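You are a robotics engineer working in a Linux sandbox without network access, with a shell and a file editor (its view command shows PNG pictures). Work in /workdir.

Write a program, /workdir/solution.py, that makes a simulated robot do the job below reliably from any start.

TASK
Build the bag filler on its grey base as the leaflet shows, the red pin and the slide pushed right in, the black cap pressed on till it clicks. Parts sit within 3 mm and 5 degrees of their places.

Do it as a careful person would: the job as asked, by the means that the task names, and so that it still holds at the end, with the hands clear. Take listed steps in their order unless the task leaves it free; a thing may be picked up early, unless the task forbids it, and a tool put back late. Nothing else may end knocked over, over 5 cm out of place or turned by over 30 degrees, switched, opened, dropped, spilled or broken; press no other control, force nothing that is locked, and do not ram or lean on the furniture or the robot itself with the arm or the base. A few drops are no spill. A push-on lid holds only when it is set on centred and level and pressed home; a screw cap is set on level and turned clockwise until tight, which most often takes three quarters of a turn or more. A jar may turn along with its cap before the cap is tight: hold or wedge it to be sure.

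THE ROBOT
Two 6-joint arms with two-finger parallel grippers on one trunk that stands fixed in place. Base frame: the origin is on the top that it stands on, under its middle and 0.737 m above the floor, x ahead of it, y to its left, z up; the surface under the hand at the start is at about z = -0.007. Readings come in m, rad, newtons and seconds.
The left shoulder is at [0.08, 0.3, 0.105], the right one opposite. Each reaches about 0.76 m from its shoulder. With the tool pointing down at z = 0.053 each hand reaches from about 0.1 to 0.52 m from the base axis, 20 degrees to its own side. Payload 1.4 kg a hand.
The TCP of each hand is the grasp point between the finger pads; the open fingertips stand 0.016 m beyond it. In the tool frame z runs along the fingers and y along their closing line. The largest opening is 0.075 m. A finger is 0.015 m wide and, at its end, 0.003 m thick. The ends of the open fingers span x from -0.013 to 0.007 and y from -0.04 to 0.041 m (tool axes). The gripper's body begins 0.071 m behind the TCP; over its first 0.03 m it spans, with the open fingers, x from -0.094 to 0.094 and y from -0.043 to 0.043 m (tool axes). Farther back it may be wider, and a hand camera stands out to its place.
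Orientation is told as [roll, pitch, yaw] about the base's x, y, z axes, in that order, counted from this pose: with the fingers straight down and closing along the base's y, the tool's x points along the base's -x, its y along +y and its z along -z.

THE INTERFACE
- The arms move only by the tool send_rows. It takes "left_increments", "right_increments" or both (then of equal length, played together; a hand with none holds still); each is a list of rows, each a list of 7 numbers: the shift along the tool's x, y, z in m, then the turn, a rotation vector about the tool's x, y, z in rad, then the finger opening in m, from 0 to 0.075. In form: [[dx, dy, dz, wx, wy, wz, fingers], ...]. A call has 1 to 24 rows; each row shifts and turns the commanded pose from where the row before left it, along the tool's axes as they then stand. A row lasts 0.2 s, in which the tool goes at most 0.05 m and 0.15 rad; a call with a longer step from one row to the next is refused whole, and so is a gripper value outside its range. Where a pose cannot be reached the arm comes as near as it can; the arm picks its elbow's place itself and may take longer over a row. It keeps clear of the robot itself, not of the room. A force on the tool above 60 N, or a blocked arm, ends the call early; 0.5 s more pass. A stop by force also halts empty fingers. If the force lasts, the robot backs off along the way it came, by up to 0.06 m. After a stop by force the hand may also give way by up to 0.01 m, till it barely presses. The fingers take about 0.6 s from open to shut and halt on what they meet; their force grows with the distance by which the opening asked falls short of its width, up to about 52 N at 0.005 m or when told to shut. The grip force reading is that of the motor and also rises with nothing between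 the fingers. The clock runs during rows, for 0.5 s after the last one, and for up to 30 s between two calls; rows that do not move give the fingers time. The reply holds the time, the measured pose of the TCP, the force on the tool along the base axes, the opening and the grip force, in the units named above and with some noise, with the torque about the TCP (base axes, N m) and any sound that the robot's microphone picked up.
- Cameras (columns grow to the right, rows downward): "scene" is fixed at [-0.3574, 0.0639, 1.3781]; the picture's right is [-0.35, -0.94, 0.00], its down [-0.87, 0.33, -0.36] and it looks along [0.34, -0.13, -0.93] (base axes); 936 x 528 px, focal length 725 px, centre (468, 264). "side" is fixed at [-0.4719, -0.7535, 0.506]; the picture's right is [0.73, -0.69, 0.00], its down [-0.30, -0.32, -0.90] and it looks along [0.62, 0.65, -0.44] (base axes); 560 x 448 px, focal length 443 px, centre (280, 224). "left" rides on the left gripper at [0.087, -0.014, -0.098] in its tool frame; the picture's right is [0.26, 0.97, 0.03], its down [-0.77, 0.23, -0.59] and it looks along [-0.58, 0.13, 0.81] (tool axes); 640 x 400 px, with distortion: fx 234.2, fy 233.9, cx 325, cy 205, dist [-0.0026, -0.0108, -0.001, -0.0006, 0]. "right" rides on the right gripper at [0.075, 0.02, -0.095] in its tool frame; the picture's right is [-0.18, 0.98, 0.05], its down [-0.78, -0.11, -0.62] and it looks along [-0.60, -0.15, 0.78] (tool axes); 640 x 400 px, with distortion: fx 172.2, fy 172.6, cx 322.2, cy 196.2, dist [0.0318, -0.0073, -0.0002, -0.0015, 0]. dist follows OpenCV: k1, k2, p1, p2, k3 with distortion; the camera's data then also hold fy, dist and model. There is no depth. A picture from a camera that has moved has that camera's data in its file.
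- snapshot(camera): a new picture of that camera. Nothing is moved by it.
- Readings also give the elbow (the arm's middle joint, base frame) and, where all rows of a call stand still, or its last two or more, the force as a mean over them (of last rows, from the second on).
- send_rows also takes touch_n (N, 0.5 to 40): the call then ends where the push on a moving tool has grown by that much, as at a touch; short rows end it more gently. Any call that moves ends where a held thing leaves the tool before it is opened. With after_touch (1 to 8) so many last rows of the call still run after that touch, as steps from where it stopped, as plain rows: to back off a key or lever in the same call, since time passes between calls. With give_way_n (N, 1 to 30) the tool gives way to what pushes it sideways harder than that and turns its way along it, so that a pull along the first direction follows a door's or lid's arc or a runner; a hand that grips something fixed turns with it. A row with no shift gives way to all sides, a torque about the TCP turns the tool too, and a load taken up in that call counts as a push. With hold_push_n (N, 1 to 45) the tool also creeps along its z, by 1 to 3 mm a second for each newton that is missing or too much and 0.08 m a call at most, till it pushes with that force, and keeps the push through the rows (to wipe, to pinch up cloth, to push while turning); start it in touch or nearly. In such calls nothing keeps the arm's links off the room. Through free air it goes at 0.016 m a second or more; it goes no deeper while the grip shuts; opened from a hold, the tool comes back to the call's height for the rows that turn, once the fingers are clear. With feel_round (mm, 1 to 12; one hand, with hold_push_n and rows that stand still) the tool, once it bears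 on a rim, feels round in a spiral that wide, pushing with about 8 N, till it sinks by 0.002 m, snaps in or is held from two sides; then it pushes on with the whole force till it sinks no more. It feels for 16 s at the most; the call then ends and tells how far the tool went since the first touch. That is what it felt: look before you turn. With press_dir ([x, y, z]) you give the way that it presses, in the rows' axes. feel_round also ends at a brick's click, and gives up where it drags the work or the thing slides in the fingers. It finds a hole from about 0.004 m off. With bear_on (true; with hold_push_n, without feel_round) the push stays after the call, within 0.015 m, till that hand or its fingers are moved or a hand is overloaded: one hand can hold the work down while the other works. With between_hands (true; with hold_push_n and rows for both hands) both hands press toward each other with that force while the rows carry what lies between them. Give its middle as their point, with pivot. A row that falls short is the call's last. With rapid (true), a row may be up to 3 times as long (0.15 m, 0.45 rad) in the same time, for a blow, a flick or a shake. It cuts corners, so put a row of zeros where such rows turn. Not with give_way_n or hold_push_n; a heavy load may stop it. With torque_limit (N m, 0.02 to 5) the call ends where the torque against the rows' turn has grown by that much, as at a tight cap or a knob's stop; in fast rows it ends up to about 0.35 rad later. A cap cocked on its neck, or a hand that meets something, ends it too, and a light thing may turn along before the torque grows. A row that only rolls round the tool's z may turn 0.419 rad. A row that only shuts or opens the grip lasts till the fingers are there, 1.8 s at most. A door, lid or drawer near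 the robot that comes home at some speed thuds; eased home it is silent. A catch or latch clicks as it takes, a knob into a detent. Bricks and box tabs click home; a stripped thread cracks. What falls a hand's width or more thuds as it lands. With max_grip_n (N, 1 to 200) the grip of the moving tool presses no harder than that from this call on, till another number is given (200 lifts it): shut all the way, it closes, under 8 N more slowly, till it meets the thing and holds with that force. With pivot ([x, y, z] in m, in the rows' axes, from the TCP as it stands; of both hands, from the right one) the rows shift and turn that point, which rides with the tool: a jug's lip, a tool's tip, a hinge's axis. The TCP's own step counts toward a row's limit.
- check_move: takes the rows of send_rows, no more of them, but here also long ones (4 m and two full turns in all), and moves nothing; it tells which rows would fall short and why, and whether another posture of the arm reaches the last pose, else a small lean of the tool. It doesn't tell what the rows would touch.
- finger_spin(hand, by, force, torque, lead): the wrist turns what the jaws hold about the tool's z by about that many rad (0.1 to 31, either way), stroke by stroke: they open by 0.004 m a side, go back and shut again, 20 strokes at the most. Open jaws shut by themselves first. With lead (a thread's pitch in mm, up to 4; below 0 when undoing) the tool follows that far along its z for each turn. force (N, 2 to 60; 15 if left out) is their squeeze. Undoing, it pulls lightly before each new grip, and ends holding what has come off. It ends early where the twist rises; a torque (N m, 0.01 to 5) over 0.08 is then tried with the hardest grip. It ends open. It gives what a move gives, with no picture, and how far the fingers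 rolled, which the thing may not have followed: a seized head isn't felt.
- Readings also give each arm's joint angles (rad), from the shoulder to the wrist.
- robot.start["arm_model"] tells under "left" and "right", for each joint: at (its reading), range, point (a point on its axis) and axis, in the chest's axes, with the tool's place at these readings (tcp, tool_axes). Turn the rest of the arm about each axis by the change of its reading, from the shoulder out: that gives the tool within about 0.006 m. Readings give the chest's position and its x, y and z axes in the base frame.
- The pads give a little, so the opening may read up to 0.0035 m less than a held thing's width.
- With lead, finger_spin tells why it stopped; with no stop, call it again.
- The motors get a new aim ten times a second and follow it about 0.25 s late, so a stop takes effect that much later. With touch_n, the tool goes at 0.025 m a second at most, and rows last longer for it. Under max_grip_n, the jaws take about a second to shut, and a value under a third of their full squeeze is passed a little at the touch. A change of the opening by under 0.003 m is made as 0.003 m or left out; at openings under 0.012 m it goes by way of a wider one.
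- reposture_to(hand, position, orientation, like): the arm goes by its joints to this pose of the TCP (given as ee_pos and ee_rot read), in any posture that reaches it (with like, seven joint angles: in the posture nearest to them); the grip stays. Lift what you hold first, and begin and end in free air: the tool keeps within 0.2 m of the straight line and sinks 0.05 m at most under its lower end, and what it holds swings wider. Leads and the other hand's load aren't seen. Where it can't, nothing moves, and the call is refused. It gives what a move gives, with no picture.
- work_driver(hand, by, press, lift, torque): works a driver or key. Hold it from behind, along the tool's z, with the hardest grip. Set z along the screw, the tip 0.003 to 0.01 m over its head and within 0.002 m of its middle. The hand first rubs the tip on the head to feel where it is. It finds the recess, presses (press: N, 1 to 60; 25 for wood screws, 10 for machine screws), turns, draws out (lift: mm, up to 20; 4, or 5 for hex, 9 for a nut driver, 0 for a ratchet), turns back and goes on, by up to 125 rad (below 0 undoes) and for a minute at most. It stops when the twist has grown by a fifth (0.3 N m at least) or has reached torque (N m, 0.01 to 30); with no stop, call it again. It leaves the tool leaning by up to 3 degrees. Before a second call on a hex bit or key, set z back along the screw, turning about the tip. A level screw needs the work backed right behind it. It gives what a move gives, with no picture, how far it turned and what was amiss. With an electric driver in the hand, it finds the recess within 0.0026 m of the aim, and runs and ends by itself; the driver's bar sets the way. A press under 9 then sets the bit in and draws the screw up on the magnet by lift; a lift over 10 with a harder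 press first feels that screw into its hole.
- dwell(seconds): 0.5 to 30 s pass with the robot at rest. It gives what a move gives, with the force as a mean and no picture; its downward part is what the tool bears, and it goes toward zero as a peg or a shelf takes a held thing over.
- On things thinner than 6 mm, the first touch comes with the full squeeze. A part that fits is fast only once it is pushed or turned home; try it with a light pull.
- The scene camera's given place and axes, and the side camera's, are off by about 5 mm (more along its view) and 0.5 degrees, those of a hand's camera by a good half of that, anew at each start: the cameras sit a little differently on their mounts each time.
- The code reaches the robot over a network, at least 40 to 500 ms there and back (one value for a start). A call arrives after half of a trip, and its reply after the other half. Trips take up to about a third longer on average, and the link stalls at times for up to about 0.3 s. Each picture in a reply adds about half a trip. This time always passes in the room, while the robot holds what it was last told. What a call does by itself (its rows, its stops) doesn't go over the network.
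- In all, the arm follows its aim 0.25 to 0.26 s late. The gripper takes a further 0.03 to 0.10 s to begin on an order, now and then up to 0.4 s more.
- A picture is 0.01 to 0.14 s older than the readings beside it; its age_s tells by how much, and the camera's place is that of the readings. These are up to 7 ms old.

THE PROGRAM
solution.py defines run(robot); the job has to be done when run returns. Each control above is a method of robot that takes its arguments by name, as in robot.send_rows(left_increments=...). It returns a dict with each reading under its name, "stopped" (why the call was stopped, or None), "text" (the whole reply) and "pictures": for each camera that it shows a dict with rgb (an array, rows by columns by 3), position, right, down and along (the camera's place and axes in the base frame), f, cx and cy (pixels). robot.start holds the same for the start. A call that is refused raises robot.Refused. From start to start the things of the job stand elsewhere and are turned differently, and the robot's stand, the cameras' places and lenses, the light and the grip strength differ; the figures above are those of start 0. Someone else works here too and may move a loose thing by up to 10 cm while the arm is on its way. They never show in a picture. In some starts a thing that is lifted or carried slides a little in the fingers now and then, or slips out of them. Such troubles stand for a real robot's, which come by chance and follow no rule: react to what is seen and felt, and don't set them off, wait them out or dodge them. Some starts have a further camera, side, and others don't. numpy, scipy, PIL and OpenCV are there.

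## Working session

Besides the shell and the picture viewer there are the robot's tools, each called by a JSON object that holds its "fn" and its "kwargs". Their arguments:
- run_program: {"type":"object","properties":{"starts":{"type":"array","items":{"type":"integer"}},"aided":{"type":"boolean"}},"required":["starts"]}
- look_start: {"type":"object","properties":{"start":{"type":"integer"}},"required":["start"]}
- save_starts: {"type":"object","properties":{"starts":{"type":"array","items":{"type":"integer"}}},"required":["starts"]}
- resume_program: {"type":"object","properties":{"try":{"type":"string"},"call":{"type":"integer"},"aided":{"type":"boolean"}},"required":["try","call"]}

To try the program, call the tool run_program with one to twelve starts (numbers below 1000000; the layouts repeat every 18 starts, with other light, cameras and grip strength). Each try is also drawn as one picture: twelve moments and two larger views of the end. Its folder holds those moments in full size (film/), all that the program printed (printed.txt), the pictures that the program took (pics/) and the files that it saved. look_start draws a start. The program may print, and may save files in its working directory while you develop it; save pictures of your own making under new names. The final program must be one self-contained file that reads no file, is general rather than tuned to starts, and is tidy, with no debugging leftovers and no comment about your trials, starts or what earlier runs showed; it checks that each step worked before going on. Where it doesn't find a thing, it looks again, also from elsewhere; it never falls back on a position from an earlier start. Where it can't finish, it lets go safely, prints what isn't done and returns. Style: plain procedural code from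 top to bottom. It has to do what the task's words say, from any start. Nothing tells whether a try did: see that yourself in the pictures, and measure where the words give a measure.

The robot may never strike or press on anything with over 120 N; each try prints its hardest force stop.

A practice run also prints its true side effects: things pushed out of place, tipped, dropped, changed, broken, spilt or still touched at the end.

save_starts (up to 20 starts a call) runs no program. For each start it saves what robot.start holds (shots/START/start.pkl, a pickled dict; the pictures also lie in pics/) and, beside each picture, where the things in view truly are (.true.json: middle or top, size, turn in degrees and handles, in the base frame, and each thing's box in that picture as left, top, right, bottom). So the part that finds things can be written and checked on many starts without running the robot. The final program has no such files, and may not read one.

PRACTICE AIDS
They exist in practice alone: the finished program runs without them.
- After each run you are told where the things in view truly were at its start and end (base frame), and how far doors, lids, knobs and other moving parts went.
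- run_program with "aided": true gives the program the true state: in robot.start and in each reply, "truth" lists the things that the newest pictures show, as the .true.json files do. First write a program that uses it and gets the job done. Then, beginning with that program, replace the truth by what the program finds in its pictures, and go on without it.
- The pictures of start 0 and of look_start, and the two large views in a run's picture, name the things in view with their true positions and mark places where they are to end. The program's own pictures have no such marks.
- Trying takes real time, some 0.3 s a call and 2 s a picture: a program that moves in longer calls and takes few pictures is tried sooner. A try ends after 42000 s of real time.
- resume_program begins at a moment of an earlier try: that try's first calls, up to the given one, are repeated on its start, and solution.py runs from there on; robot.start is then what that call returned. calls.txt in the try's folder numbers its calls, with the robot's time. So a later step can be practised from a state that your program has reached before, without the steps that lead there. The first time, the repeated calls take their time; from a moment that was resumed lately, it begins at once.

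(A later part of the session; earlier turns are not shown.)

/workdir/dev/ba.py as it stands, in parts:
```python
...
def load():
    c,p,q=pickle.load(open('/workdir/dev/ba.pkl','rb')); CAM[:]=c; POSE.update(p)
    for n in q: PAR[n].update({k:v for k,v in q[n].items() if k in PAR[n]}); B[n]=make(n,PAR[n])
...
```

```bash
cd /workdir/dev; cat p11_steps.py p12_main.py
```

```text
# ---------------------------------------------------------------- taking and setting down

PADS = np.array([0, 0, 0.008])


def rest_on(world, name, parent, pose, deviations):
    """Makes the thing ride on the parent, and takes in that it lies in this pose there, within the deviations."""
    attach(world, name, parent)
    learn(world, errors_of(name), between(world["value"][name], pose), deviations)


def squeeze(world, hand, name, grip):
    """Shuts the fingers on the part, which centres it between them. Tells whether they hold it."""
    set_jaws(world, hand, 0.0)
    if not -4 * MM < world["opening"][hand] - grip["width"] < 3 * MM:
        return False
    attach(world, name, hand)
    world["held width"] = world["opening"][hand]
    doubt(world, name, spread(0.7, 3, 0.7, 4, 1.5, 4), PADS)
    held = world["value"][name]
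    grip_now = held @ grip["pose"]
    rows = np.array([np.r_[0, 1, 0, np.cross(PADS - held[:3, 3], (0, 1, 0))], np.eye(6)[3], np.eye(6)[5]])
    learn(world, rows @ errors_of(name), np.array([-apply(grip_now, PADS)[1], -grip_now[2, 1], grip_now[0, 1]]), [0.4 * MM, 0.015, 0.015])
    return True


def see_held(world, views, name):
    """Finds how the part lies between the fingers, where it may have slid. Tells whether the pictures show it."""
    fall = DOWN @ where(world, world["parent"][name])[:3, :3] * [1, 0, 1]
    doubt(world, name, spread(0.7, 0.15, 0.7, 0.4, 2, 0.4), PADS)
    slid = [unsure(world, name, spread(3.5, 0.3, 3.5, 1, 7, 1), far * MM * fall, PADS) for far in (2, 14, 27)]
    return recognise(world, views, [name], slid)


def soundly_held(world, name, plan):
    """Whether both pads still bear on the part."""
    pads = np.array([(0, side * plan["grip"]["width"] / 2, 0.009) for side in FINGER])
    return (abs(world["opening"][plan["hand"]] - plan["grip"]["width"]) < 4 * MM
            and distance(BODY[name], apply(inv(world["value"][name]), pads)).max() < 3 * MM)


def let_go(world, hand, opening, parent="table"):
    """Eases the arm, opens the hand and draws it back."""
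    name = held_by(world, hand)
    send(world, hand, np.array([world["read"][hand]] * 2))
    if name:
        attach(world, name, parent)
        doubt(world, name, spread(1, 1, 1, 1.5, 1.5, 1.5))
    set_jaws(world, hand, opening)
    glide(world, hand, where(world, hand) @ BACK, 0.012, 0.4)


def approach(world, hand, pose, opening):
    """Travels to a little above the pose, so that the arm's sag does no harm. Tells whether it got there."""
    joints = joints_for(hand, pose)
    return reachable(world, hand, joints) and any(travel(world, hand, joints - raised * np.eye(6)[1], opening)
                                                  for raised in (0.04, 0.015))


def pick(world, name, plan):
    """Takes the part as planned and lifts it. Tells whether the hand has it."""
    hand, grip, parent = plan["hand"], plan["grip"], world["parent"][name]
    world["value"][name] = world["value"][name] @ plan["twist"]
    if not approach(world, hand, where(world, name) @ grip["pose"] @ BACK, grip["opening"]):
        return False
    for back in (0.045, 0.022):
        glide(world, hand, where(world, name) @ grip["pose"] @ shift(0, 0, -back), 4 * MM)
        if not recognise(world, [see(world, hand)], [name], [unsure(world, name, spread(6, 6, 0.5, 0.5, 0.5, 5))]):
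            glide(world, hand, where(world, name) @ grip["pose"] @ BACK, 8 * MM)
            return False
    if glide(world, hand, where(world, name) @ grip["pose"], pace=0.3) and squeeze(world, hand, name, grip):
        plan["origin"], start = where(world, name), where(world, hand)
        glide(world, hand, shift(plan["lift"]) @ start, 8 * MM, 0.3)
        if see_held(world, [see(world, hand)], name):
            return True
        glide(world, hand, shift(0.05 * plan["lift"]) @ start, 3 * MM, 0.2)
    let_go(world, hand, grip["opening"], parent)
    return False


def bring(world, name, hand, pose):
    """Carries the part to the pose, and looks on the way whether it has slid. Tells whether it is there."""
    for raised in (0.13, 0):
        joints = joints_for(hand, pose @ inv(world["value"][name])) - raised * np.eye(6)[1]
        if not reachable(world, hand, joints) or not travel(world, hand, joints):
            return False
        if raised:
            see_held(world, [see(world, hand)], name)
    return True


def set_down(world, name, plan):
    """Puts the held part on the planned spot, or else on another, or back where it came from, and lets go of it."""
    hand, lift = plan["hand"], UP * 0.04
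    for spots in (plan["spots"], free_spots(world, name), free_spots(world, name), plan["origin"][None]):
        spot = destination(world, name, plan, spots, lift) if len(spots) else None
        if spot is not None and bring(world, name, hand, shift(0.7 * lift) @ spot):
            see_held(world, [see(world, hand)], name)
            tool = spot @ inv(world["value"][name])
            glide(world, hand, shift(0, 0, 0.012) @ tool)
            exert(world, hand, [shift(0, 0, z * MM) @ tool for z in np.linspace(10, -4, 8)], shake=FADING / 2)
            break
    let_go(world, hand, plan["grip"]["opening"])


# ---------------------------------------------------------------- putting a part in its place

def mouth_of(world, name, plan):
    """The pose of the part's leading end as it begins to enter, and how deep it goes in from there while it is held."""
    part, goal, way = PARTS[name], goal_of(world, name), way_out(world, name)
    entry = goal @ plan["short"]
    depth = part["depth"] - (entry - goal)[:3, 3] @ way
    return shift(way * depth) @ entry @ shift(part["tip"]), depth


def tool_for(world, name, plan, height):
    """The tool pose that holds the part's leading end so far out from the mouth of its place."""
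    return shift(way_out(world, name) * height) @ mouth_of(world, name, plan)[0] @ inv(world["value"][name] @ shift(PARTS[name]["tip"]))


def height_over(world, name, plan):
    """How far the part's leading end is out from the mouth of its place."""
    return (apply(where(world, name), PARTS[name]["tip"]) - mouth_of(world, name, plan)[0][:3, 3]) @ way_out(world, name)


def sight(world, name, plan):
    """Looks at the held part and at its place with both hands' cameras. Tells whether both are where they should be."""
    hand = plan["hand"]
    glide(world, hand, tool_for(world, name, plan, 0.7 * HOVER), 3 * MM)
    views = [see(world, hand)]
    seen = int(see_work(world, views[0]))
    for _ in range(2 - seen):
        mouth, depth = mouth_of(world, name, plan)
        points = mouth[:3, 3] + np.outer([-0.005, 0.015], way_out(world, name))
        across = unit(np.cross((where(world, views[0]["camera"]) - mouth)[:3, 3], UP))
        seated = tool_for(world, name, plan, -depth)
        avoid = (gripper(seated, 0.075) + gripper(seated @ BACK, 0.075) + [(BODY[name], goal_of(world, name))]
                 + [(CAMERA, pose @ world["mount"][hand]) for pose in (seated, seated @ BACK)])
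        view = look_at(world, [OTHER[hand]], points, [across + 0.4 * UP, -across + 0.4 * UP], 0.15, avoid)
        if view and see_work(world, view):
            views, seen = [view] + views, seen + 1
    if not seen:
        locate(world, "base")
        return False
    return (see_held(world, views, name) and soundly_held(world, name, plan)
            and missed_by(world, hand, tool_for(world, name, plan, 0.7 * HOVER)) < 0.03)


def insert(world, name, plan, attempt):
    """Enters one edge of the leaning part, draws it against the wall, rights it and works it in. Tells whether it is."""
    hand, part, way = plan["hand"], PARTS[name], way_out(world, name)
    mouth, depth = mouth_of(world, name, plan)
    grip = world["value"][name] @ shift(part["tip"])
    sides = part["sides"] @ where(world, "base")[:3, :3].T * np.sign(part["reach"])
    toward = sides[np.argsort(sides @ (mouth[:3, 3] - shoulder(hand)))[attempt % len(sides)]]
    axis, offset = np.cross(way, toward) * np.sign(part["reach"]) * part["lean"], part["lean"] * 0.033

    def poses(start, end, count):
        """From one to another height, shift toward the wall and share of the lean."""
        return [nudged(mouth, np.r_[way * up + toward * aside, axis * lean]) @ inv(grip)
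                for up, aside, lean in np.linspace(start, end, count)]

    above = abs(part["reach"]) * part["lean"] + 4 * MM
    if not glide(world, hand, poses((above, -offset, 1), (0, 0, 0), 1)[0], 0.8 * MM):
        log(" unsteady", off_goal(world, name))
        return False
    log(" hover", off_goal(world, name))
    down, drag, point, rising = -2.5 * way, 0.6 * toward, grip[:3, 3], np.linspace(0, 1, 8)[:, None]
    exert(world, hand, poses((above, -offset, 1), (-4 * MM, -offset, 1), 10), shake=0.8)
    log(" touch", off_goal(world, name))
    if part["lean"]:
        level = height_over(world, name, plan)
        exert(world, hand, poses((level - 2 * MM, -offset, 1), (level - MM, MM, 1), 8), (0.6 * down + drag) * rising, point, 0.8)
        log(" drag ", off_goal(world, name))
        level = height_over(world, name, plan)
        exert(world, hand, poses((level - MM, MM, 1), (level - 2 * MM, 0.5 * MM, -0.15), 12), 0.8 * down + drag, point, 0.8)
        log(" erect", off_goal(world, name))
    for force in (0.4, 1, 2, 4):
        level = height_over(world, name, plan)
        end = max(level - 0.03 if level < -3 * MM else level - 6 * MM, -depth - MM)
        exert(world, hand, poses((level - MM, 0, 0), (end, 0, 0), 12), force * down, point, 0.8)
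        log(" push ", off_goal(world, name), world["reply"][hand + "_wrist_force"])
        sunk = level - height_over(world, name, plan)
        if level - sunk < 1 * MM - depth or (sunk < 1 * MM and level > -3 * MM):
            break
    exert(world, hand, [where(world, hand)] * 6, 0.6 * down, point, FADING[2:] / 2)
    log(" relax", off_goal(world, name))
    return level - sunk + depth < min(8 * MM, 0.6 * depth)


def deliver(world, name, plan):
    """Puts the held part in its place and lets go of it; where this grip won't do, it is set down instead."""
    hand = plan["hand"]
    for attempt in range(0 if len(plan["spots"]) else 5):
        entry = destination(world, name, plan, *entries(world, name))
        if entry is None or not soundly_held(world, name, plan):
            log("grip won't do", entry is None)
            break
        plan["short"] = inv(goal_of(world, name)) @ entry
        hover = tool_for(world, name, plan, HOVER)
        if missed_by(world, hand, hover) > 0.025 and not bring(world, name, hand, hover @ world["value"][name]):
            log("not brought")
            break
        if sight(world, name, plan):
            if insert(world, name, plan, attempt):
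                return let_go(world, hand, plan["grip"]["opening"], PARTS[name]["parent"])
            out = way_out(world, name) * (HOVER - height_over(world, name, plan))
            glide(world, hand, shift(out) @ where(world, hand), 6 * MM, 0.2)
    log("set down")
    set_down(world, name, plan)


# ---------------------------------------------------------------- checking a part and pushing it home

def misfit(world, name):
    """How far the part is out of its place, in shares of what may pass."""
    part, pose, goal, middle = PARTS[name], where(world, name), goal_of(world, name), BODY[name]["middle"]
    offsets = inv(goal @ part["turns"]) @ pose
    offset = offsets[np.trace(offsets, axis1=1, axis2=2).argmax()]
    angles = between(np.eye(4), offset)[3:5 if len(part["turns"]) > 4 else 6]
    return max(np.abs((apply(offset, middle) - middle) / MM / (2.6, 2.6, 2.0)).max(), np.linalg.norm(angles) / np.radians(4))


def inspect(world, name, views, slack):
    """Finds how the part lies at its place. Tells whether the pictures show it there."""
    views = [view for view in views if view and see_work(world, view)]
    raised = where(world, PARTS[name]["parent"])[:3, :3].T @ way_out(world, name) * PARTS[name]["depth"] / 2
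    return bool(views) and recognise(world, views, [name], [unsure(world, name, slack), unsure(world, name, 2 * slack, raised)])


def side_view(world, name, hands):
    """A picture of the part from across the way that it is pushed in."""
    sides = (where(world, "base") @ about_z(2 if name in ("pin", "slide") else 8))[:, :3, 0] + 0.6 * UP
    button = apply(where(world, name), PARTS[name]["button"] + np.outer([0, 0.008], PARTS[name]["push"]))
    return look_at(world, hands, button if PARTS[name]["force"] else outline_of(world, name), sides, 0.13 + BODY[name]["radius"] / 2)


def press_options(world, hand, name, wrists):
    """For each set of wrist angles: the cost of pushing with them, the fingers' touching point, and the joint angles at
    the end and at the start of the push."""
    part = PARTS[name]
    start, end = apply(where(world, name), part["button"]), apply(goal_of(world, name), part["button"])
    direction = goal_of(world, name)[:3, :3] @ part["push"]
    swing = np.arctan2(*(end - shoulder(hand))[1::-1])
    axes = tool_pose(hand, np.c_[np.tile([swing, 0, 0], (len(wrists), 1)), wrists])[:, :3, :3]
    inward = direction @ axes
    tips = (np.tanh(inward * [5, 5, 0]) * [6, 2.5, 0] + [0, 0, 16]) * MM
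    joints = joints_for(hand, np.array([pose_of(axes, point - (axes @ tips[..., None])[..., 0])
                                        for point in (end, start - 0.02 * direction)]))
    leads = torques_for(hand, np.nan_to_num(joints[0]), tips, part["force"] * direction) / STIFFNESS
    spare = joint_room(np.array([joints[0], joints[1], joints[0] + leads]) - joint_error(world, hand)).min(0)
    costs = (2 * (1 - inward[:, 2]) + 6 * np.abs(leads[:, 3:]).sum(1) + 8 * np.abs(leads[:, :3]).sum(1)
             + 3 * np.maximum(0.25 - spare, 0) + ((joints[0] / [4, 3, 9, 9, 2.5, 3.5]) ** 2).sum(1))
    return np.where((spare > 0.04) & (inward[:, 2] > 0.3), costs, np.inf), tips, joints


def plan_press(world, hand, name):
    """The cost of the best way for the shut fingertips to push the part home, the tool's axes and the touching point."""
    carried, result = hand_balls(world, hand, 0.0), (np.inf, None, None)
    wrists = world["dice"].uniform([0.1, -1.3, -1.8], [2.4, 1.3, 1.8], (6000, 3))
    for width in (0.12, 0.04, 0):
        costs, tips, joints = press_options(world, hand, name, wrists)
        best = np.argsort(costs)[:min(900, np.isfinite(costs).sum())]
        if not len(best):
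            break
        tools = tool_pose(hand, joints[0, best])
        free = np.minimum(*[room(hand, stage[best], carried, surroundings(world, [name])) for stage in joints])
        beside = gaps([(BODY[name], goal_of(world, name))], apply(tools, carried[carried[:, 2] < 0.005, :3]), 0.0)
        costs = np.where(np.minimum(free, beside) > 2 * MM, costs[best] + 2 * np.maximum(1 - free / 0.012, 0) ** 2, np.inf)
        if costs.min() < result[0]:
            result = costs.min(), tools[costs.argmin(), :3, :3], tips[best[costs.argmin()]]
        wrists = wrists[best[costs.argmin()]] + world["dice"].normal(0, width, (500, 3)) * [1, 1, 2]
    return result


def press(world, name, force):
    """Pushes the part home with the shut fingertips, harder and harder, until it clicks or the force is reached."""
    part, clicks = PARTS[name], world["clicks"]
    (cost, axes, tip), hand = min([(plan_press(world, hand, name), hand) for hand in HANDS], key=lambda pair: pair[0][0])
    direction = goal_of(world, name)[:3, :3] @ part["push"]

    def touching(pose, gap):
        return pose_of(axes, apply(pose, part["button"]) - axes @ tip - gap * direction)

    if not (np.isfinite(cost) and park(world, OTHER[hand]) and approach(world, hand, touching(where(world, name), 0.02), 0.0)):
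        log("no press", cost)
        return
    glide(world, hand, shift(0, 0, 4 * MM) @ touching(where(world, name), 0.015), 4 * MM)
    view = see(world, hand)
    see_work(world, view)
    recognise(world, [view], [name])
    start, end = touching(where(world, name), 0.005), touching(goal_of(world, name), 0)
    if missed_by(world, hand, start) > 0.03 or not glide(world, hand, start, 0.8 * MM):
        log("press unsteady")
        return
    before = 0
    log(" press", hand, cost, direction @ axes, between(end, where(world, hand)) * U)
    amiss = exert(world, hand, nudged(start, np.linspace(0, 1, 12)[:, None] * between(start, end)), shake=0.8)
    while before < force and not amiss and world["clicks"] == clicks:
        log("   ", before, between(end, where(world, hand)) * U, world["reply"][hand + "_wrist_force"])
        forces = np.linspace(before, min(before + (8 if before < 30 else 4), force), 6)
        amiss, before = exert(world, hand, [end] * 6, np.outer(forces, direction), tip, 0.5), forces[-1]
    log("   ", before, between(end, where(world, hand)) * U, world["reply"][hand + "_wrist_force"])
    if not amiss:
        exert(world, hand, [end] * 6, np.outer(np.linspace(before, 0, 6), direction), tip)
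    glide(world, hand, shift(0, 0, 5 * MM) @ touching(goal_of(world, name), 0.025), 8 * MM)
    along = np.abs(part["pose"][:3, :3] @ part["push"])
    believe(world, name, part["parent"], part["pose"], spread(*(0.7 + 2 * along), 1, 1, 1))
    doubt(world, "base", spread(1, 1, 0, 0, 0, 0.7))


def push_home(world, name):
    """Presses the part until it clicks, if it is the cap, or else is seen to be right in. Tells whether it is."""
    part, clicks = PARTS[name], world["clicks"]
    along = np.abs(part["pose"][:3, :3] @ part["push"])
    for attempt in range(4):
        tips = [apply(pose, part["tip"]) for pose in (where(world, name), goal_of(world, name))]
        if np.linalg.norm(np.cross(tips[0] - tips[1], goal_of(world, name)[:3, :3] @ part["push"])) > 6 * MM:
            break
        press(world, name, part["force"] + 1.5 * attempt)
        seen = inspect(world, name, [side_view(world, name, HANDS)], spread(*(0.5 + 4 * along), 1, 1, 1))
        log("pressed", off_goal(world, name), misfit(world, name))
        if world["clicks"] > clicks if name == "cap" else seen and misfit(world, name) < 0.7 + 0.15 * attempt:
            return True
    return False


def seat(world, name, leeway):
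    """Checks the part that lies at its place, and pushes it home where it has to be. Tells whether it sits right."""
    slack, pushed = spread(4, 4, 4, 6, 6, 6), PARTS[name]["force"] > 0
    doubt(world, "base", spread(0.7, 0.7, 0, 0, 0, 0.3))
    seen = inspect(world, name, [see(world, hand) for hand in HANDS], slack)
    for hand in HANDS:
        log("let go", seen, off_goal(world, name), misfit(world, name))
        if not seen or (misfit(world, name) > 1 and not pushed):
            doubt(world, name, slack / 4)
            seen |= inspect(world, name, [side_view(world, name, [hand])], slack)
    if not seen:
        forget(world, name)
    return seen and (push_home(world, name) if pushed else misfit(world, name) < leeway)


# ---------------------------------------------------------------- the job

def move_on(world, name, attempt):
    """Takes the part once, and puts it in its place or on a spot for a better grip."""
    plan = plan_carry(world, name, 0.5 * max(attempt - 1, 0))
    log(name, plan and (plan["hand"], "cost", plan["cost"], "spots", len(plan["spots"]), inv(plan["grip"]["pose"])[:3, 3] * 1e3, plan["grip"]["pose"][:3, 2], plan["grip"]["pose"][:3, 1]))
    if plan and park(world, OTHER[plan["hand"]], [name]) and pick(world, name, plan):
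        deliver(world, name, plan)


def build_in(world, name):
    """Works at the part until it sits in its place. Tells whether it does."""
    part = PARTS[name]
    for attempt in range(9):
        try:
            if world["parent"][name] == "table":
                check_table(world)
                if not known(world, "base") or not locate(world, name):
                    return False
                if name == "column" and not find_hole(world):
                    continue
            move_on(world, name, attempt)
        except RuntimeError as trouble:
            print(trouble)
            log(trouble)
            if np.linalg.norm((where(world, name) - goal_of(world, name))[:2, 3]) < 0.02 + part["depth"] * (name == "pin"):
                believe(world, name, part["parent"], part["pose"], spread(2, 2, 2, 3, 3, 3))
                world["doubtful"].discard(name)
        if world["parent"][name] != "table" and seat(world, name, 1 + 0.15 * attempt):
            rest_on(world, name, part["parent"], part["pose"], spread(1, 1, 0.5, 0.7, 0.7, 1))
            world["built"].append(name)
            return True
    return False


def still_home(world, name):
    """Looks whether a pushed part has crept out, and pushes it in again if so. Tells whether it is in."""
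    slack = spread(*(3 * np.abs(PARTS[name]["pose"][:3, :3] @ PARTS[name]["push"])), 0, 0, 0)
    doubt(world, name, slack / 3)
    inspect(world, name, [side_view(world, name, HANDS)], slack)
    log("still", name, off_goal(world, name), misfit(world, name))
    return misfit(world, name) < 1 or push_home(world, name)


def run(robot):
    world = new_world(robot)
    for name in survey(world):
        print(f"the {name} was not found at first")
    for name in PARTS:
        if not known(world, "base") or not build_in(world, name):
            break
    undone = [name for name in PARTS if name not in world["built"]]
    undone += [name for name in ("pin", "slide") if not undone and not still_home(world, name)]
    for hand in HANDS:
        park(world, hand)
    print("not in place: " + ", ".join(undone) if undone else "the bag filler is built")
```

```bash
cd /workdir/dev; cat p7_move.py p8_look.py; cat m7.py
```

```text
# ---------------------------------------------------------------- moving

PARKED = np.array([0.0, -0.6, 0.2, 1.4, 0.0, 0.0])
LOOKOUT = np.array([0.0, -0.2, 0.0, 1.47, 0.0, 0.0])
HIGH = 0.22
STIFFNESS = np.array([80.0, 80, 80, 10, 10, 10])
MOST_SAG = spread(12, 12, 15, 4.5, 4.5, 4.5)
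SHAKE = np.radians([0.4, 0.8, -0.8, 0.8, -0.5, 0.5])
FADING = np.array([1.6, 1.3, 1.1, 0.9, 0.7, 0.5, 0.3, 0])


def take_in(world, reply):
    world["reply"] = reply
    world["clicks"] += any(sound in reply["text"] for sound in ("snap", "click"))
    for hand in HANDS:
        note_hand(world, hand, read_pose(reply, hand))
        world["opening"][hand] = reply[hand + "_opening"]


def check_holds(world):
    """Raises RuntimeError where fingers have shut on nothing because their part has slipped out."""
    for hand in HANDS:
        name = held_by(world, hand)
        if name and world["opening"][hand] < 0.5 * world["held width"]:
            forget(world, name)
            world["doubtful"].add(name)
            raise RuntimeError(f"the {name} has slipped out of the fingers")


def torques_for(hand, joints, point, forces):
    """The joint torques that make a point of the tool press with the forces."""
    links = link_poses(hand, joints)
    points = (links[-1][..., :3, :3] @ point[..., None])[..., 0] + links[-1][..., :3, 3]
    return np.stack([(np.cross(p[..., :3, axis], points - p[..., :3, 3]) * forces).sum(-1) for p, axis in zip(links, AXES)], -1)


def aims_for(world, hand, joints, leads=0.0):
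    """The poses to command for true joint angles, with these leads and the one that bears the held part."""
    held = held_by(world, hand)
    middle = apply(world["value"][held], BODY[held]["skin"].mean(0)) if held else np.zeros(3)
    leads = leads + torques_for(hand, joints, middle, UP * WEIGHT.get(held, 0)) / STIFFNESS
    return tool_pose(hand, np.clip(joints - joint_error(world, hand) + leads, LOWEST, HIGHEST))


def shaking(sizes):
    """Leads that go to and fro from row to row, which keeps the joints from sticking."""
    return np.outer(sizes * (-1.0) ** np.arange(len(sizes)), SHAKE)


def sag(world, hand):
    """How far the commanded pose lies beyond the one that should hold the hand where it is."""
    return between(aims_for(world, hand, true_joints(world, hand)), world["aim"][hand])


def row_lengths(steps):
    return np.maximum(np.linalg.norm(steps[:, :3], axis=1) / 0.045, np.linalg.norm(steps[:, 3:], axis=1) / 0.135)


def send(world, hand, aims, **options):
    """Commands the poses, one a row, with further rows where a step is too long. Gives what was amiss, or None."""
    before = np.concatenate([world["aim"][hand][None], aims[:-1]])
    steps = between(before, aims)
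    counts = (row_lengths(steps) / 1.05).astype(int) + 1
    aims = np.concatenate([nudged(pose, step * np.arange(1, count + 1)[:, None] / count)
                           for pose, step, count in zip(before, steps, counts)])
    for first in range(0, len(aims), 24):
        poses = np.concatenate([world["aim"][hand][None], aims[first:first + 24]])
        rows = np.c_[between(np.eye(4), inv(poses[:-1]) @ poses[1:]), np.full(len(poses) - 1, world["jaws"][hand])]
        reply = world["robot"].send_rows(**{hand + "_increments": rows.tolist()}, **options)
        take_in(world, reply)
        amiss = reply["stopped"] or ("out of reach" if "out of reach" in reply["text"] else None)
        world["aim"][hand] = world["read"][hand] if amiss else poses[-1]
        check_holds(world)
        if amiss:
            return amiss
    return None


def paced(world, hand, legs, pace):
    """The poses to command, row by row, for legs that are dense lists of true joint angles. Rests between legs."""
    aims, last = [], world["aim"][hand]
    for leg in legs:
        poses = np.concatenate([last[None], aims_for(world, hand, leg)])
        steps = between(poses[:-1], poses[1:])
        lengths = row_lengths(steps)
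        ends = np.cumsum(lengths + 1e-9)
        stops = np.linspace(0, ends[-1], int(ends[-1] / pace) + 2)[1:]
        index = np.minimum(np.searchsorted(ends, stops), len(ends) - 1)
        share = 1 - (ends[index] - stops) / (lengths[index] + 1e-9)
        aims += [last] * bool(aims) + list(nudged(poses[index], steps[index] * share[:, None]))
        last = aims[-1]
    return np.array(aims)


def straight(hand, start, end):
    """Joint angles along the straight way between two tool poses."""
    return joints_for(hand, nudged(start, np.linspace(0, 1, 25)[1:, None] * between(start, end)))


def reachable(world, hand, joints, spare=0.0):
    return joint_room(joints - joint_error(world, hand)) > spare


def missed_by(world, hand, pose):
    """How far the hand is from the pose, with a degree counted as a millimetre and a half."""
    miss = between(where(world, hand), pose)
    return np.linalg.norm(miss * [1, 1, 1, 0.085, 0.085, 0.085])


def glide(world, hand, pose, within=1.5 * MM, pace=0.5):
    """Goes straight to the pose and settles there with a fading shake, making up for the sag. Tells whether it is there.

    The commanded pose is then reckoned without that sag, so that later moves make up for it too."""
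    ahead = np.zeros(6)
    for count in range(1, 5):
        leg = straight(hand, where(world, hand), pose)
        if not reachable(world, hand, leg).all():
            return False
        aims = np.concatenate([paced(world, hand, [leg], pace), aims_for(world, hand, leg[-1], shaking(FADING))])
        if send(world, hand, nudged(aims, ahead)):
            return False
        ahead += (np.clip(sag(world, hand), -MOST_SAG, MOST_SAG) - ahead) / np.sqrt(count)
        if missed_by(world, hand, pose) < within + MM * (count - 1):
            world["aim"][hand] = nudged(world["aim"][hand], -ahead)
            return True
    return False


def travel(world, hand, goal, opening=None):
    """Takes the arm round all obstacles to the joint angles. Tells whether it got there."""
    world["jaws"][hand] = world["jaws"][hand] if opening is None else opening
    for _ in range(3):
        if (np.abs(sag(world, hand)) > MOST_SAG).any():
            world["aim"][hand] = nudged(world["aim"][hand], -sag(world, hand))
        corners = route(world, hand, goal, world["jaws"][hand])
        if corners is not None:
            legs = [densely(a, b) for a, b in zip(corners, corners[1:])]
            if not send(world, hand, paced(world, hand, legs, 1.0)):
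                return True
    return False


def rise(world, hand):
    """Lifts the hand straight up over all loose things; it leans outward as far as the wrist needs."""
    start, joints = where(world, hand), true_joints(world, hand)
    lean = max(0.0, joints[1:4].sum() - 1.22) * np.array([np.sin(joints[0]), -np.cos(joints[0]), 0])
    return start[2, 3] > HIGH or glide(world, hand, nudged(start, np.r_[0, 0, HIGH - start[2, 3], lean]), 0.02)


def park(world, hand, names=()):
    """Folds the arm and swings it out of the other one's way to the work and to these things. Tells whether it did."""
    now = true_joints(world, hand)
    options = PARKED + np.outer(np.arange(-6, 7) * 0.3, np.eye(6)[0])
    busy = np.vstack([np.linspace(shoulder(OTHER[hand]), where(world, name)[:3, 3], 6) for name in ("base", *names)])
    nearest = np.linalg.norm((tool_pose(hand, options)[:, None, :3, 3] - busy)[..., :2], axis=2).min(1)
    free = room(hand, options, carried_by(world, hand, 0.075), surroundings(world) + other_arm(world, hand))
    costs = 15 * np.maximum(0.33 - nearest, 0) + 200 * np.maximum(0.03 - free, 0) + 0.2 * np.abs(options[:, 0] - now[0])
    return any(np.abs(now - goal).max() < 0.1 or travel(world, hand, goal) for goal in options[np.argsort(costs)[:3]])


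def set_jaws(world, hand, opening, **options):
    world["jaws"][hand] = opening
    send(world, hand, world["aim"][hand][None], **options)


def exert(world, hand, poses, forces=np.zeros(3), point=np.zeros(3), shake=0.0):
    """Commands true tool poses, one a row, with the lead that makes a point of the tool press with the forces.

    Gives what was amiss, or None."""
    joints = joints_for(hand, np.array(poses))
    if np.isnan(joints).any():
        return "out of reach"
    leads = torques_for(hand, joints, point, forces) / STIFFNESS + shaking(shake * np.ones(len(poses)))
    return send(world, hand, aims_for(world, hand, joints, leads))


# ---------------------------------------------------------------- looking

SHINY = ("dish", "cover")


def see(world, camera):
    view = {**view_of(world["robot"].snapshot(camera=camera)["pictures"][camera]), "camera": camera + " camera"}
    if camera in HANDS:
        note_hand(world, camera, view["pose"] @ inv(world["mount"][camera]))
    return {**view, "read": dict(world["read"])}


def unsure(world, name, slack, moved=np.zeros(3), about=None):
    """A copy of the world in which the thing has moved so far along its parent's axes, give or take the slack."""
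    changed = at_readings(world, world["read"])
    changed["value"][name] = shift(moved) @ world["value"][name]
    doubt(changed, name, slack, about)
    return changed


def recognise(world, views, names, others=()):
    """Corrects the beliefs by the pictures if they show these things about where they should be. Tells whether.

    The others are worlds in which something has moved; one of them wins where it fits clearly better."""
    results, enough = [], 0.43 if names[0] in SHINY else 0.48
    for fitted in [world, *others]:
        matches = []
        for view in views:
            match, after = fit(at_readings(fitted, view["read"]), view, shapes_of(names))
            matches.append(max(match, 0.3))
            fitted = after if match >= enough - 0.07 else fitted
        results.append((max(matches) >= enough, np.mean(matches) - 0.05 * bool(results), fitted))
    seen, _, fitted = max(results, key=lambda result: result[:2])
    if seen:
        world.update(at_readings(fitted, world["read"]))
    return seen


def see_work(world, view):
    """Finds what is built so far, which may have been shifted. Tells whether the picture shows it."""
    return recognise(world, [view], world["built"], [unsure(world, "base", spread(far, far, 0, 0, 0, 3)) for far in (6, 32)])


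def viewpoint(world, hand, points, sides, far, avoid):
    """Joint angles from which the camera sees the points well, from about so far off toward one of the sides.

    Gives their cost too, which is inf where there are none."""
    dice, target, count = world["dice"], points.mean(0), 6000
    joints = dice.uniform([0, 0, 0, 0.1, -1.3, -1.7], [0, 0, 0, 1.9, 1.3, 1.7], (count, 6))
    joints[:, 0] = np.arctan2(*(target - shoulder(hand))[1::-1])
    axes, mount = tool_pose(hand, joints)[:, :3, :3], world["value"][hand + " camera"]
    rays = axes @ mount[:3, :3] @ unit(np.array([0, -0.3, 1]))
    spans = far * np.exp(dice.uniform(-0.15, 1.0, count))
    joints = joints_for(hand, pose_of(axes, target - rays * spans[:, None] - axes @ mount[:3, 3]))
    costs = (8 * (1 - (-rays @ unit(np.array(sides, float)).T).max(1)) + 3 * np.abs(np.log(spans / far))
             + 0.12 * np.abs(joints - true_joints(world, hand)).sum(1))
    order = np.flatnonzero(reachable(world, hand, joints, 0.08))
    order, best = order[np.argsort(costs[order])], []
    things = surroundings(world) + other_arm(world, hand)
    while len(order) and len(best) < 30:
        some, order = order[:200], order[200:]
        best += list(some[room(hand, joints[some], carried_by(world, hand, 0.075), things + avoid, floor_of(world)) > 0.025][:40])
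    for i in best:
        tool = tool_pose(hand, joints[i])
        eye = (tool @ mount)[:3, 3]
        costs[i] += 5 * (1 - unhidden(eye, points + 0.02 * unit(eye - points), things + gripper(tool, 0.075)).mean())
    return min([(costs[i], joints[i]) for i in best], key=lambda pair: pair[0], default=(np.inf, None))


def outline_of(world, name):
    return apply(where(world, name), thinned(BODY[name]["skin"], BODY[name]["radius"] / 2))


def look_at(world, hands, points, sides, far, avoid=()):
    """A picture of the points by whichever of these hands is empty and can take it best, or None."""
    options = [(*viewpoint(world, hand, points, sides, far, list(avoid)), hand) for hand in hands if not held_by(world, hand)]
    for cost, joints, hand in sorted(options, key=lambda option: option[0]):
        if np.isfinite(cost) and travel(world, hand, joints, 0.075):
            return see(world, hand)
    return None


import re
def run(robot):
    robot = Logged(robot); DEV['nopics']=1; DEV['quiet']=1; out=[]
    try:
        w = restored(robot); travel(w,'right',PARKED); travel(w,'left',PARKED); d=np.random.default_rng(1)
        for h,N,ql in (('left',500,None),('right',200,None),('right',130,[-.9,.2,-.2,1.2,.2,.5]),('right',130,[-.7,.3,-.3,1.1,-.5,-1.4]),('right',100,[-1.1,.0,-.1,1.0,.7,1.6])):
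            if ql is not None: travel(w,'right',PARKED+[-.3,0,0,0,0,0]); log(travel(w,'left',np.array(ql),.04))
            W=d.uniform([0,0,0,.7,-1.1,-1.9],[0,0,0,2.5,1.1,1.9],(20000,6))
            if h=='right': W[:,0]=1.4 if ql is None else .9; W[:,3]-=.5
            a=d.uniform(-1.2,1.2,len(W)); O=np.c_[np.cos(a),np.sin(a),0*a]; P=shoulder('left')*[1,1,0]+np.outer(d.uniform(.01,.13,len(W)),UP)
            if h=='right' and ql is None: O=O@turn(2,.4)[:3,:3]
            if ql is not None: O=unit(d.normal([0,-.8,0],[1,1,.4],(len(W),3))); P=apply(w['read']['left'],np.array([0,0,-.08]))+d.normal(0,.05,(len(W),3))
            car=hand_balls(w,h,.03); things=STAND[3:]+(other_arm(w,h) if h=='right' else []); q0=joints_for(h,w['aim'][h]); n=0
            for A,p,o in zip(tool_pose(h,W)[:,:3,:3],P,O):
                T=pose_of(np.tile(A,(100,1,1)),p+np.outer(np.arange(100)[::-1]*.003,o)); J=joints_for(h,T); ok=joint_room(J)>.03
                if ok.sum()<20: continue
                m=room(h,np.nan_to_num(J),car,things); k=np.argmax(m<.036)
                if k==0 or k>80 or not ok[k:k+20].all(): continue
                if room(h,J[k:k+20],car,STAND[:3]).min()<.0 and h=='right': continue
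                poses=np.concatenate([tool_pose(h,np.linspace(q0,J[k],4))[:-1],T[k:k+20]])
                rows=np.c_[between(np.eye(4),inv(poses[:-1])@poses[1:]),np.full(22,.03)]
                if n==0: set_jaws(w,h,.03)
                try: t=robot.check_move(**{h+'_increments':rows.tolist()})['text']
                except robot.Refused as e: t='REFUSED '+str(e)
                out.append((h,J[k:k+20],t,joints_for('left',w['read']['left']),dict(w['opening']))); n+=1
                if n>=N: break
    except Exception:
        import traceback; log(traceback.format_exc())
    _pk.dump((bare(w),out),open('self.pkl','wb')); DEV['log']=[]; finish()
```

```bash
cd /workdir/dev; export OMP_NUM_THREADS=1 OPENBLAS_NUM_THREADS=1; cat t_self.py | head -40; cat > t.py <<'E'
from lib import *
import pickle,re,collections
w,out=pickle.load(open('../runs/022_start3/self.pkl','rb'))
print(len(out))
c=collections.Counter()
for h,J,t,ql,op in out:
    m=re.search(r'row (\d+): ([^;]*);',t)
    c[(h,m.group(2) if m else t[:30])]+=1
print(c)
for i in (0,1,2,3,600,800): print(out[i][2][:700]); print()
E
python3 t.py
```

```text
from lib import *
import re
from scipy.optimize import least_squares
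w,out=pickle.load(open(run_dir('020')+'/self.pkl','rb')); D={}
for H in HANDS:
    J=[];Y=[]
    for h,q,t in out:
        if h!=H: continue
        if 'every row' in t: J.append(q);Y.append(1)
        elif 'short: row 4 (' in t and 'would meet' in t:
            d=float(re.search(r'short by ([\d.]+) m',t).group(1)); J.append(q);Y.append(-1)
            T=tool_pose(h,q); o=unit((T[:3,3]-shoulder('left'))*[1,1,0]) if h=='left' else unit(np.array([.3,-1,0]))
            if 0: J.append(joints_for(h,shift(o*d)@T)); Y.append(1); J.append(joints_for(h,shift(o*max(0,d-.005))@T)); Y.append(-1)
    J=np.array(J); L=link_poses(H,J); O=L if H=='left' else [np.tile(p,(len(J),1,1)) for p in link_poses('left',joints_for('left',w['read']['left']))]
    D[H]=(L[-1],O,np.array(Y))
P0=dict(py=33,pr=14,px0=-82,px1=-4,pz=-80,wr=34,cb=13,cr=17,sr=8,r0=54,r1=42,low=-20,r2=46)
def rbox(p,lo,hi,r):
    lo,hi=np.array(lo)+r,np.array(hi)-r; d=np.maximum(lo-p,p-hi); return np.linalg.norm(np.maximum(d,0),axis=-1)+np.minimum(d.max(-1),0)-r
def dist(p,H,detail=False):
    T,O,Y=D[H]; m=w['mount'][H]; cam=m[:3,3]*1e3-p['cb']*m[:3,2]; fing=hand_balls(w,H,.03)[17:]
    G=[balls(p['pr'],[(x,y,p['pz']) for x in np.linspace(p['px0'],p['px1'],4) for y in (-p['py'],0,p['py'])]),balls(p['wr'],[(-44,0,-110),(-44,0,-135),(-44,0,-160)]),balls(p['cr'],[cam]),balls(p['sr'],np.linspace(cam,(-11,0,-135),5)),fing[::2]]
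    R=[]
    for c in G:
        e=apply(T,c[:,:3]); a,b=[(e-O[i][:,None,:3,3])@O[i][:,:3,:3]*1e3 for i in (0,1)]
        hub=np.linalg.norm(b,axis=2)-p['r2']; a[...,2]-=np.clip(a[...,2],p['low'],0); b[...,2]-=np.clip(b[...,2],0,264)
        R.append([(d-c[:,3]*1e3).min(1) for d in (np.linalg.norm(a,axis=2)-p['r0'],np.minimum(hub,np.linalg.norm(b,axis=2)-p['r1']))]+[gaps(STAND[3:4],e,c[:,3])*1e3,gaps(STAND[:3],e,c[:,3])*1e3])
    return np.array(R) if detail else np.min(R,(0,1))
def res(x):
    p=dict(zip(P0,x)); return np.concatenate([np.logaddexp(0,-D[H][2]*dist(p,H)*1.5)/1.5 for H in HANDS]+[(x-list(P0.values()))*.15])
x0=np.array(list(P0.values()),float); x=least_squares(lambda z:res(z-100+x0),x0*0+100,loss='cauchy',f_scale=3,diff_step=.003,max_nfev=40).x-100+x0; p=dict(zip(P0,x)); print({k:round(v) for k,v in p.items()})
for H in HANDS:
    d=dist(p,H); Y=D[H][2]; print(H,'ok low',np.quantile(d[Y>0],[0,.01,.05,.2]),'bad high',np.quantile(d[Y<0],[.8,.95,.99,1]))
    R=dist(p,H,1).reshape(20,-1); print(np.bincount(R.argmin(0)[Y<0],minlength=20).reshape(5,4))
1060
Counter({('right', 'every row is in reach'): 361, ('left', "the arm would meet the robot's body"): 317, ('left', 'every row is in reach'): 183, ('right', 'the arm would meet the other arm'): 146, ('right', "the arm would meet the robot's body"): 33, ('right', 'the arm is stretched'): 16, ('right', "the arm can't take that pose from this posture"): 4})
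every row is in reach

left hand would fall short: row 16, 17, 18, 19, 20, 21, 22 (row 16: the arm would meet the robot's body; short by 0.005 m and 0.0 rad; no clear posture reaches the last pose from here; it does with the tool turned by [-0.14, 0.175, 0.14] rad about the base axes)

left hand would fall short: row 17, 18, 19, 20, 21, 22 (row 17: the arm would meet the robot's body; short by 0.004 m and 0.0 rad; no clear posture reaches the last pose from here; it does with the tool turned by [-0.192, 0.489, 0.035] rad about the base axes)

left hand would fall short: row 19, 20, 21, 22 (row 19: the arm would meet the robot's body; short by 0.003 m and 0.0 rad; no clear posture reaches the last pose from here; it does with the tool turned by [0.052, 0.262, 0.0] rad about the base axes)

every row is in reach

right hand would fall short: row 14, 15, 16, 17, 18, 19, 20, 21, 22 (row 14: the arm would meet the other arm; short by 0.006 m and 0.0 rad; no clear posture reaches the last pose from here; it does with the tool turned by [0.209, 0.14, -0.07] rad about the base axes)
```

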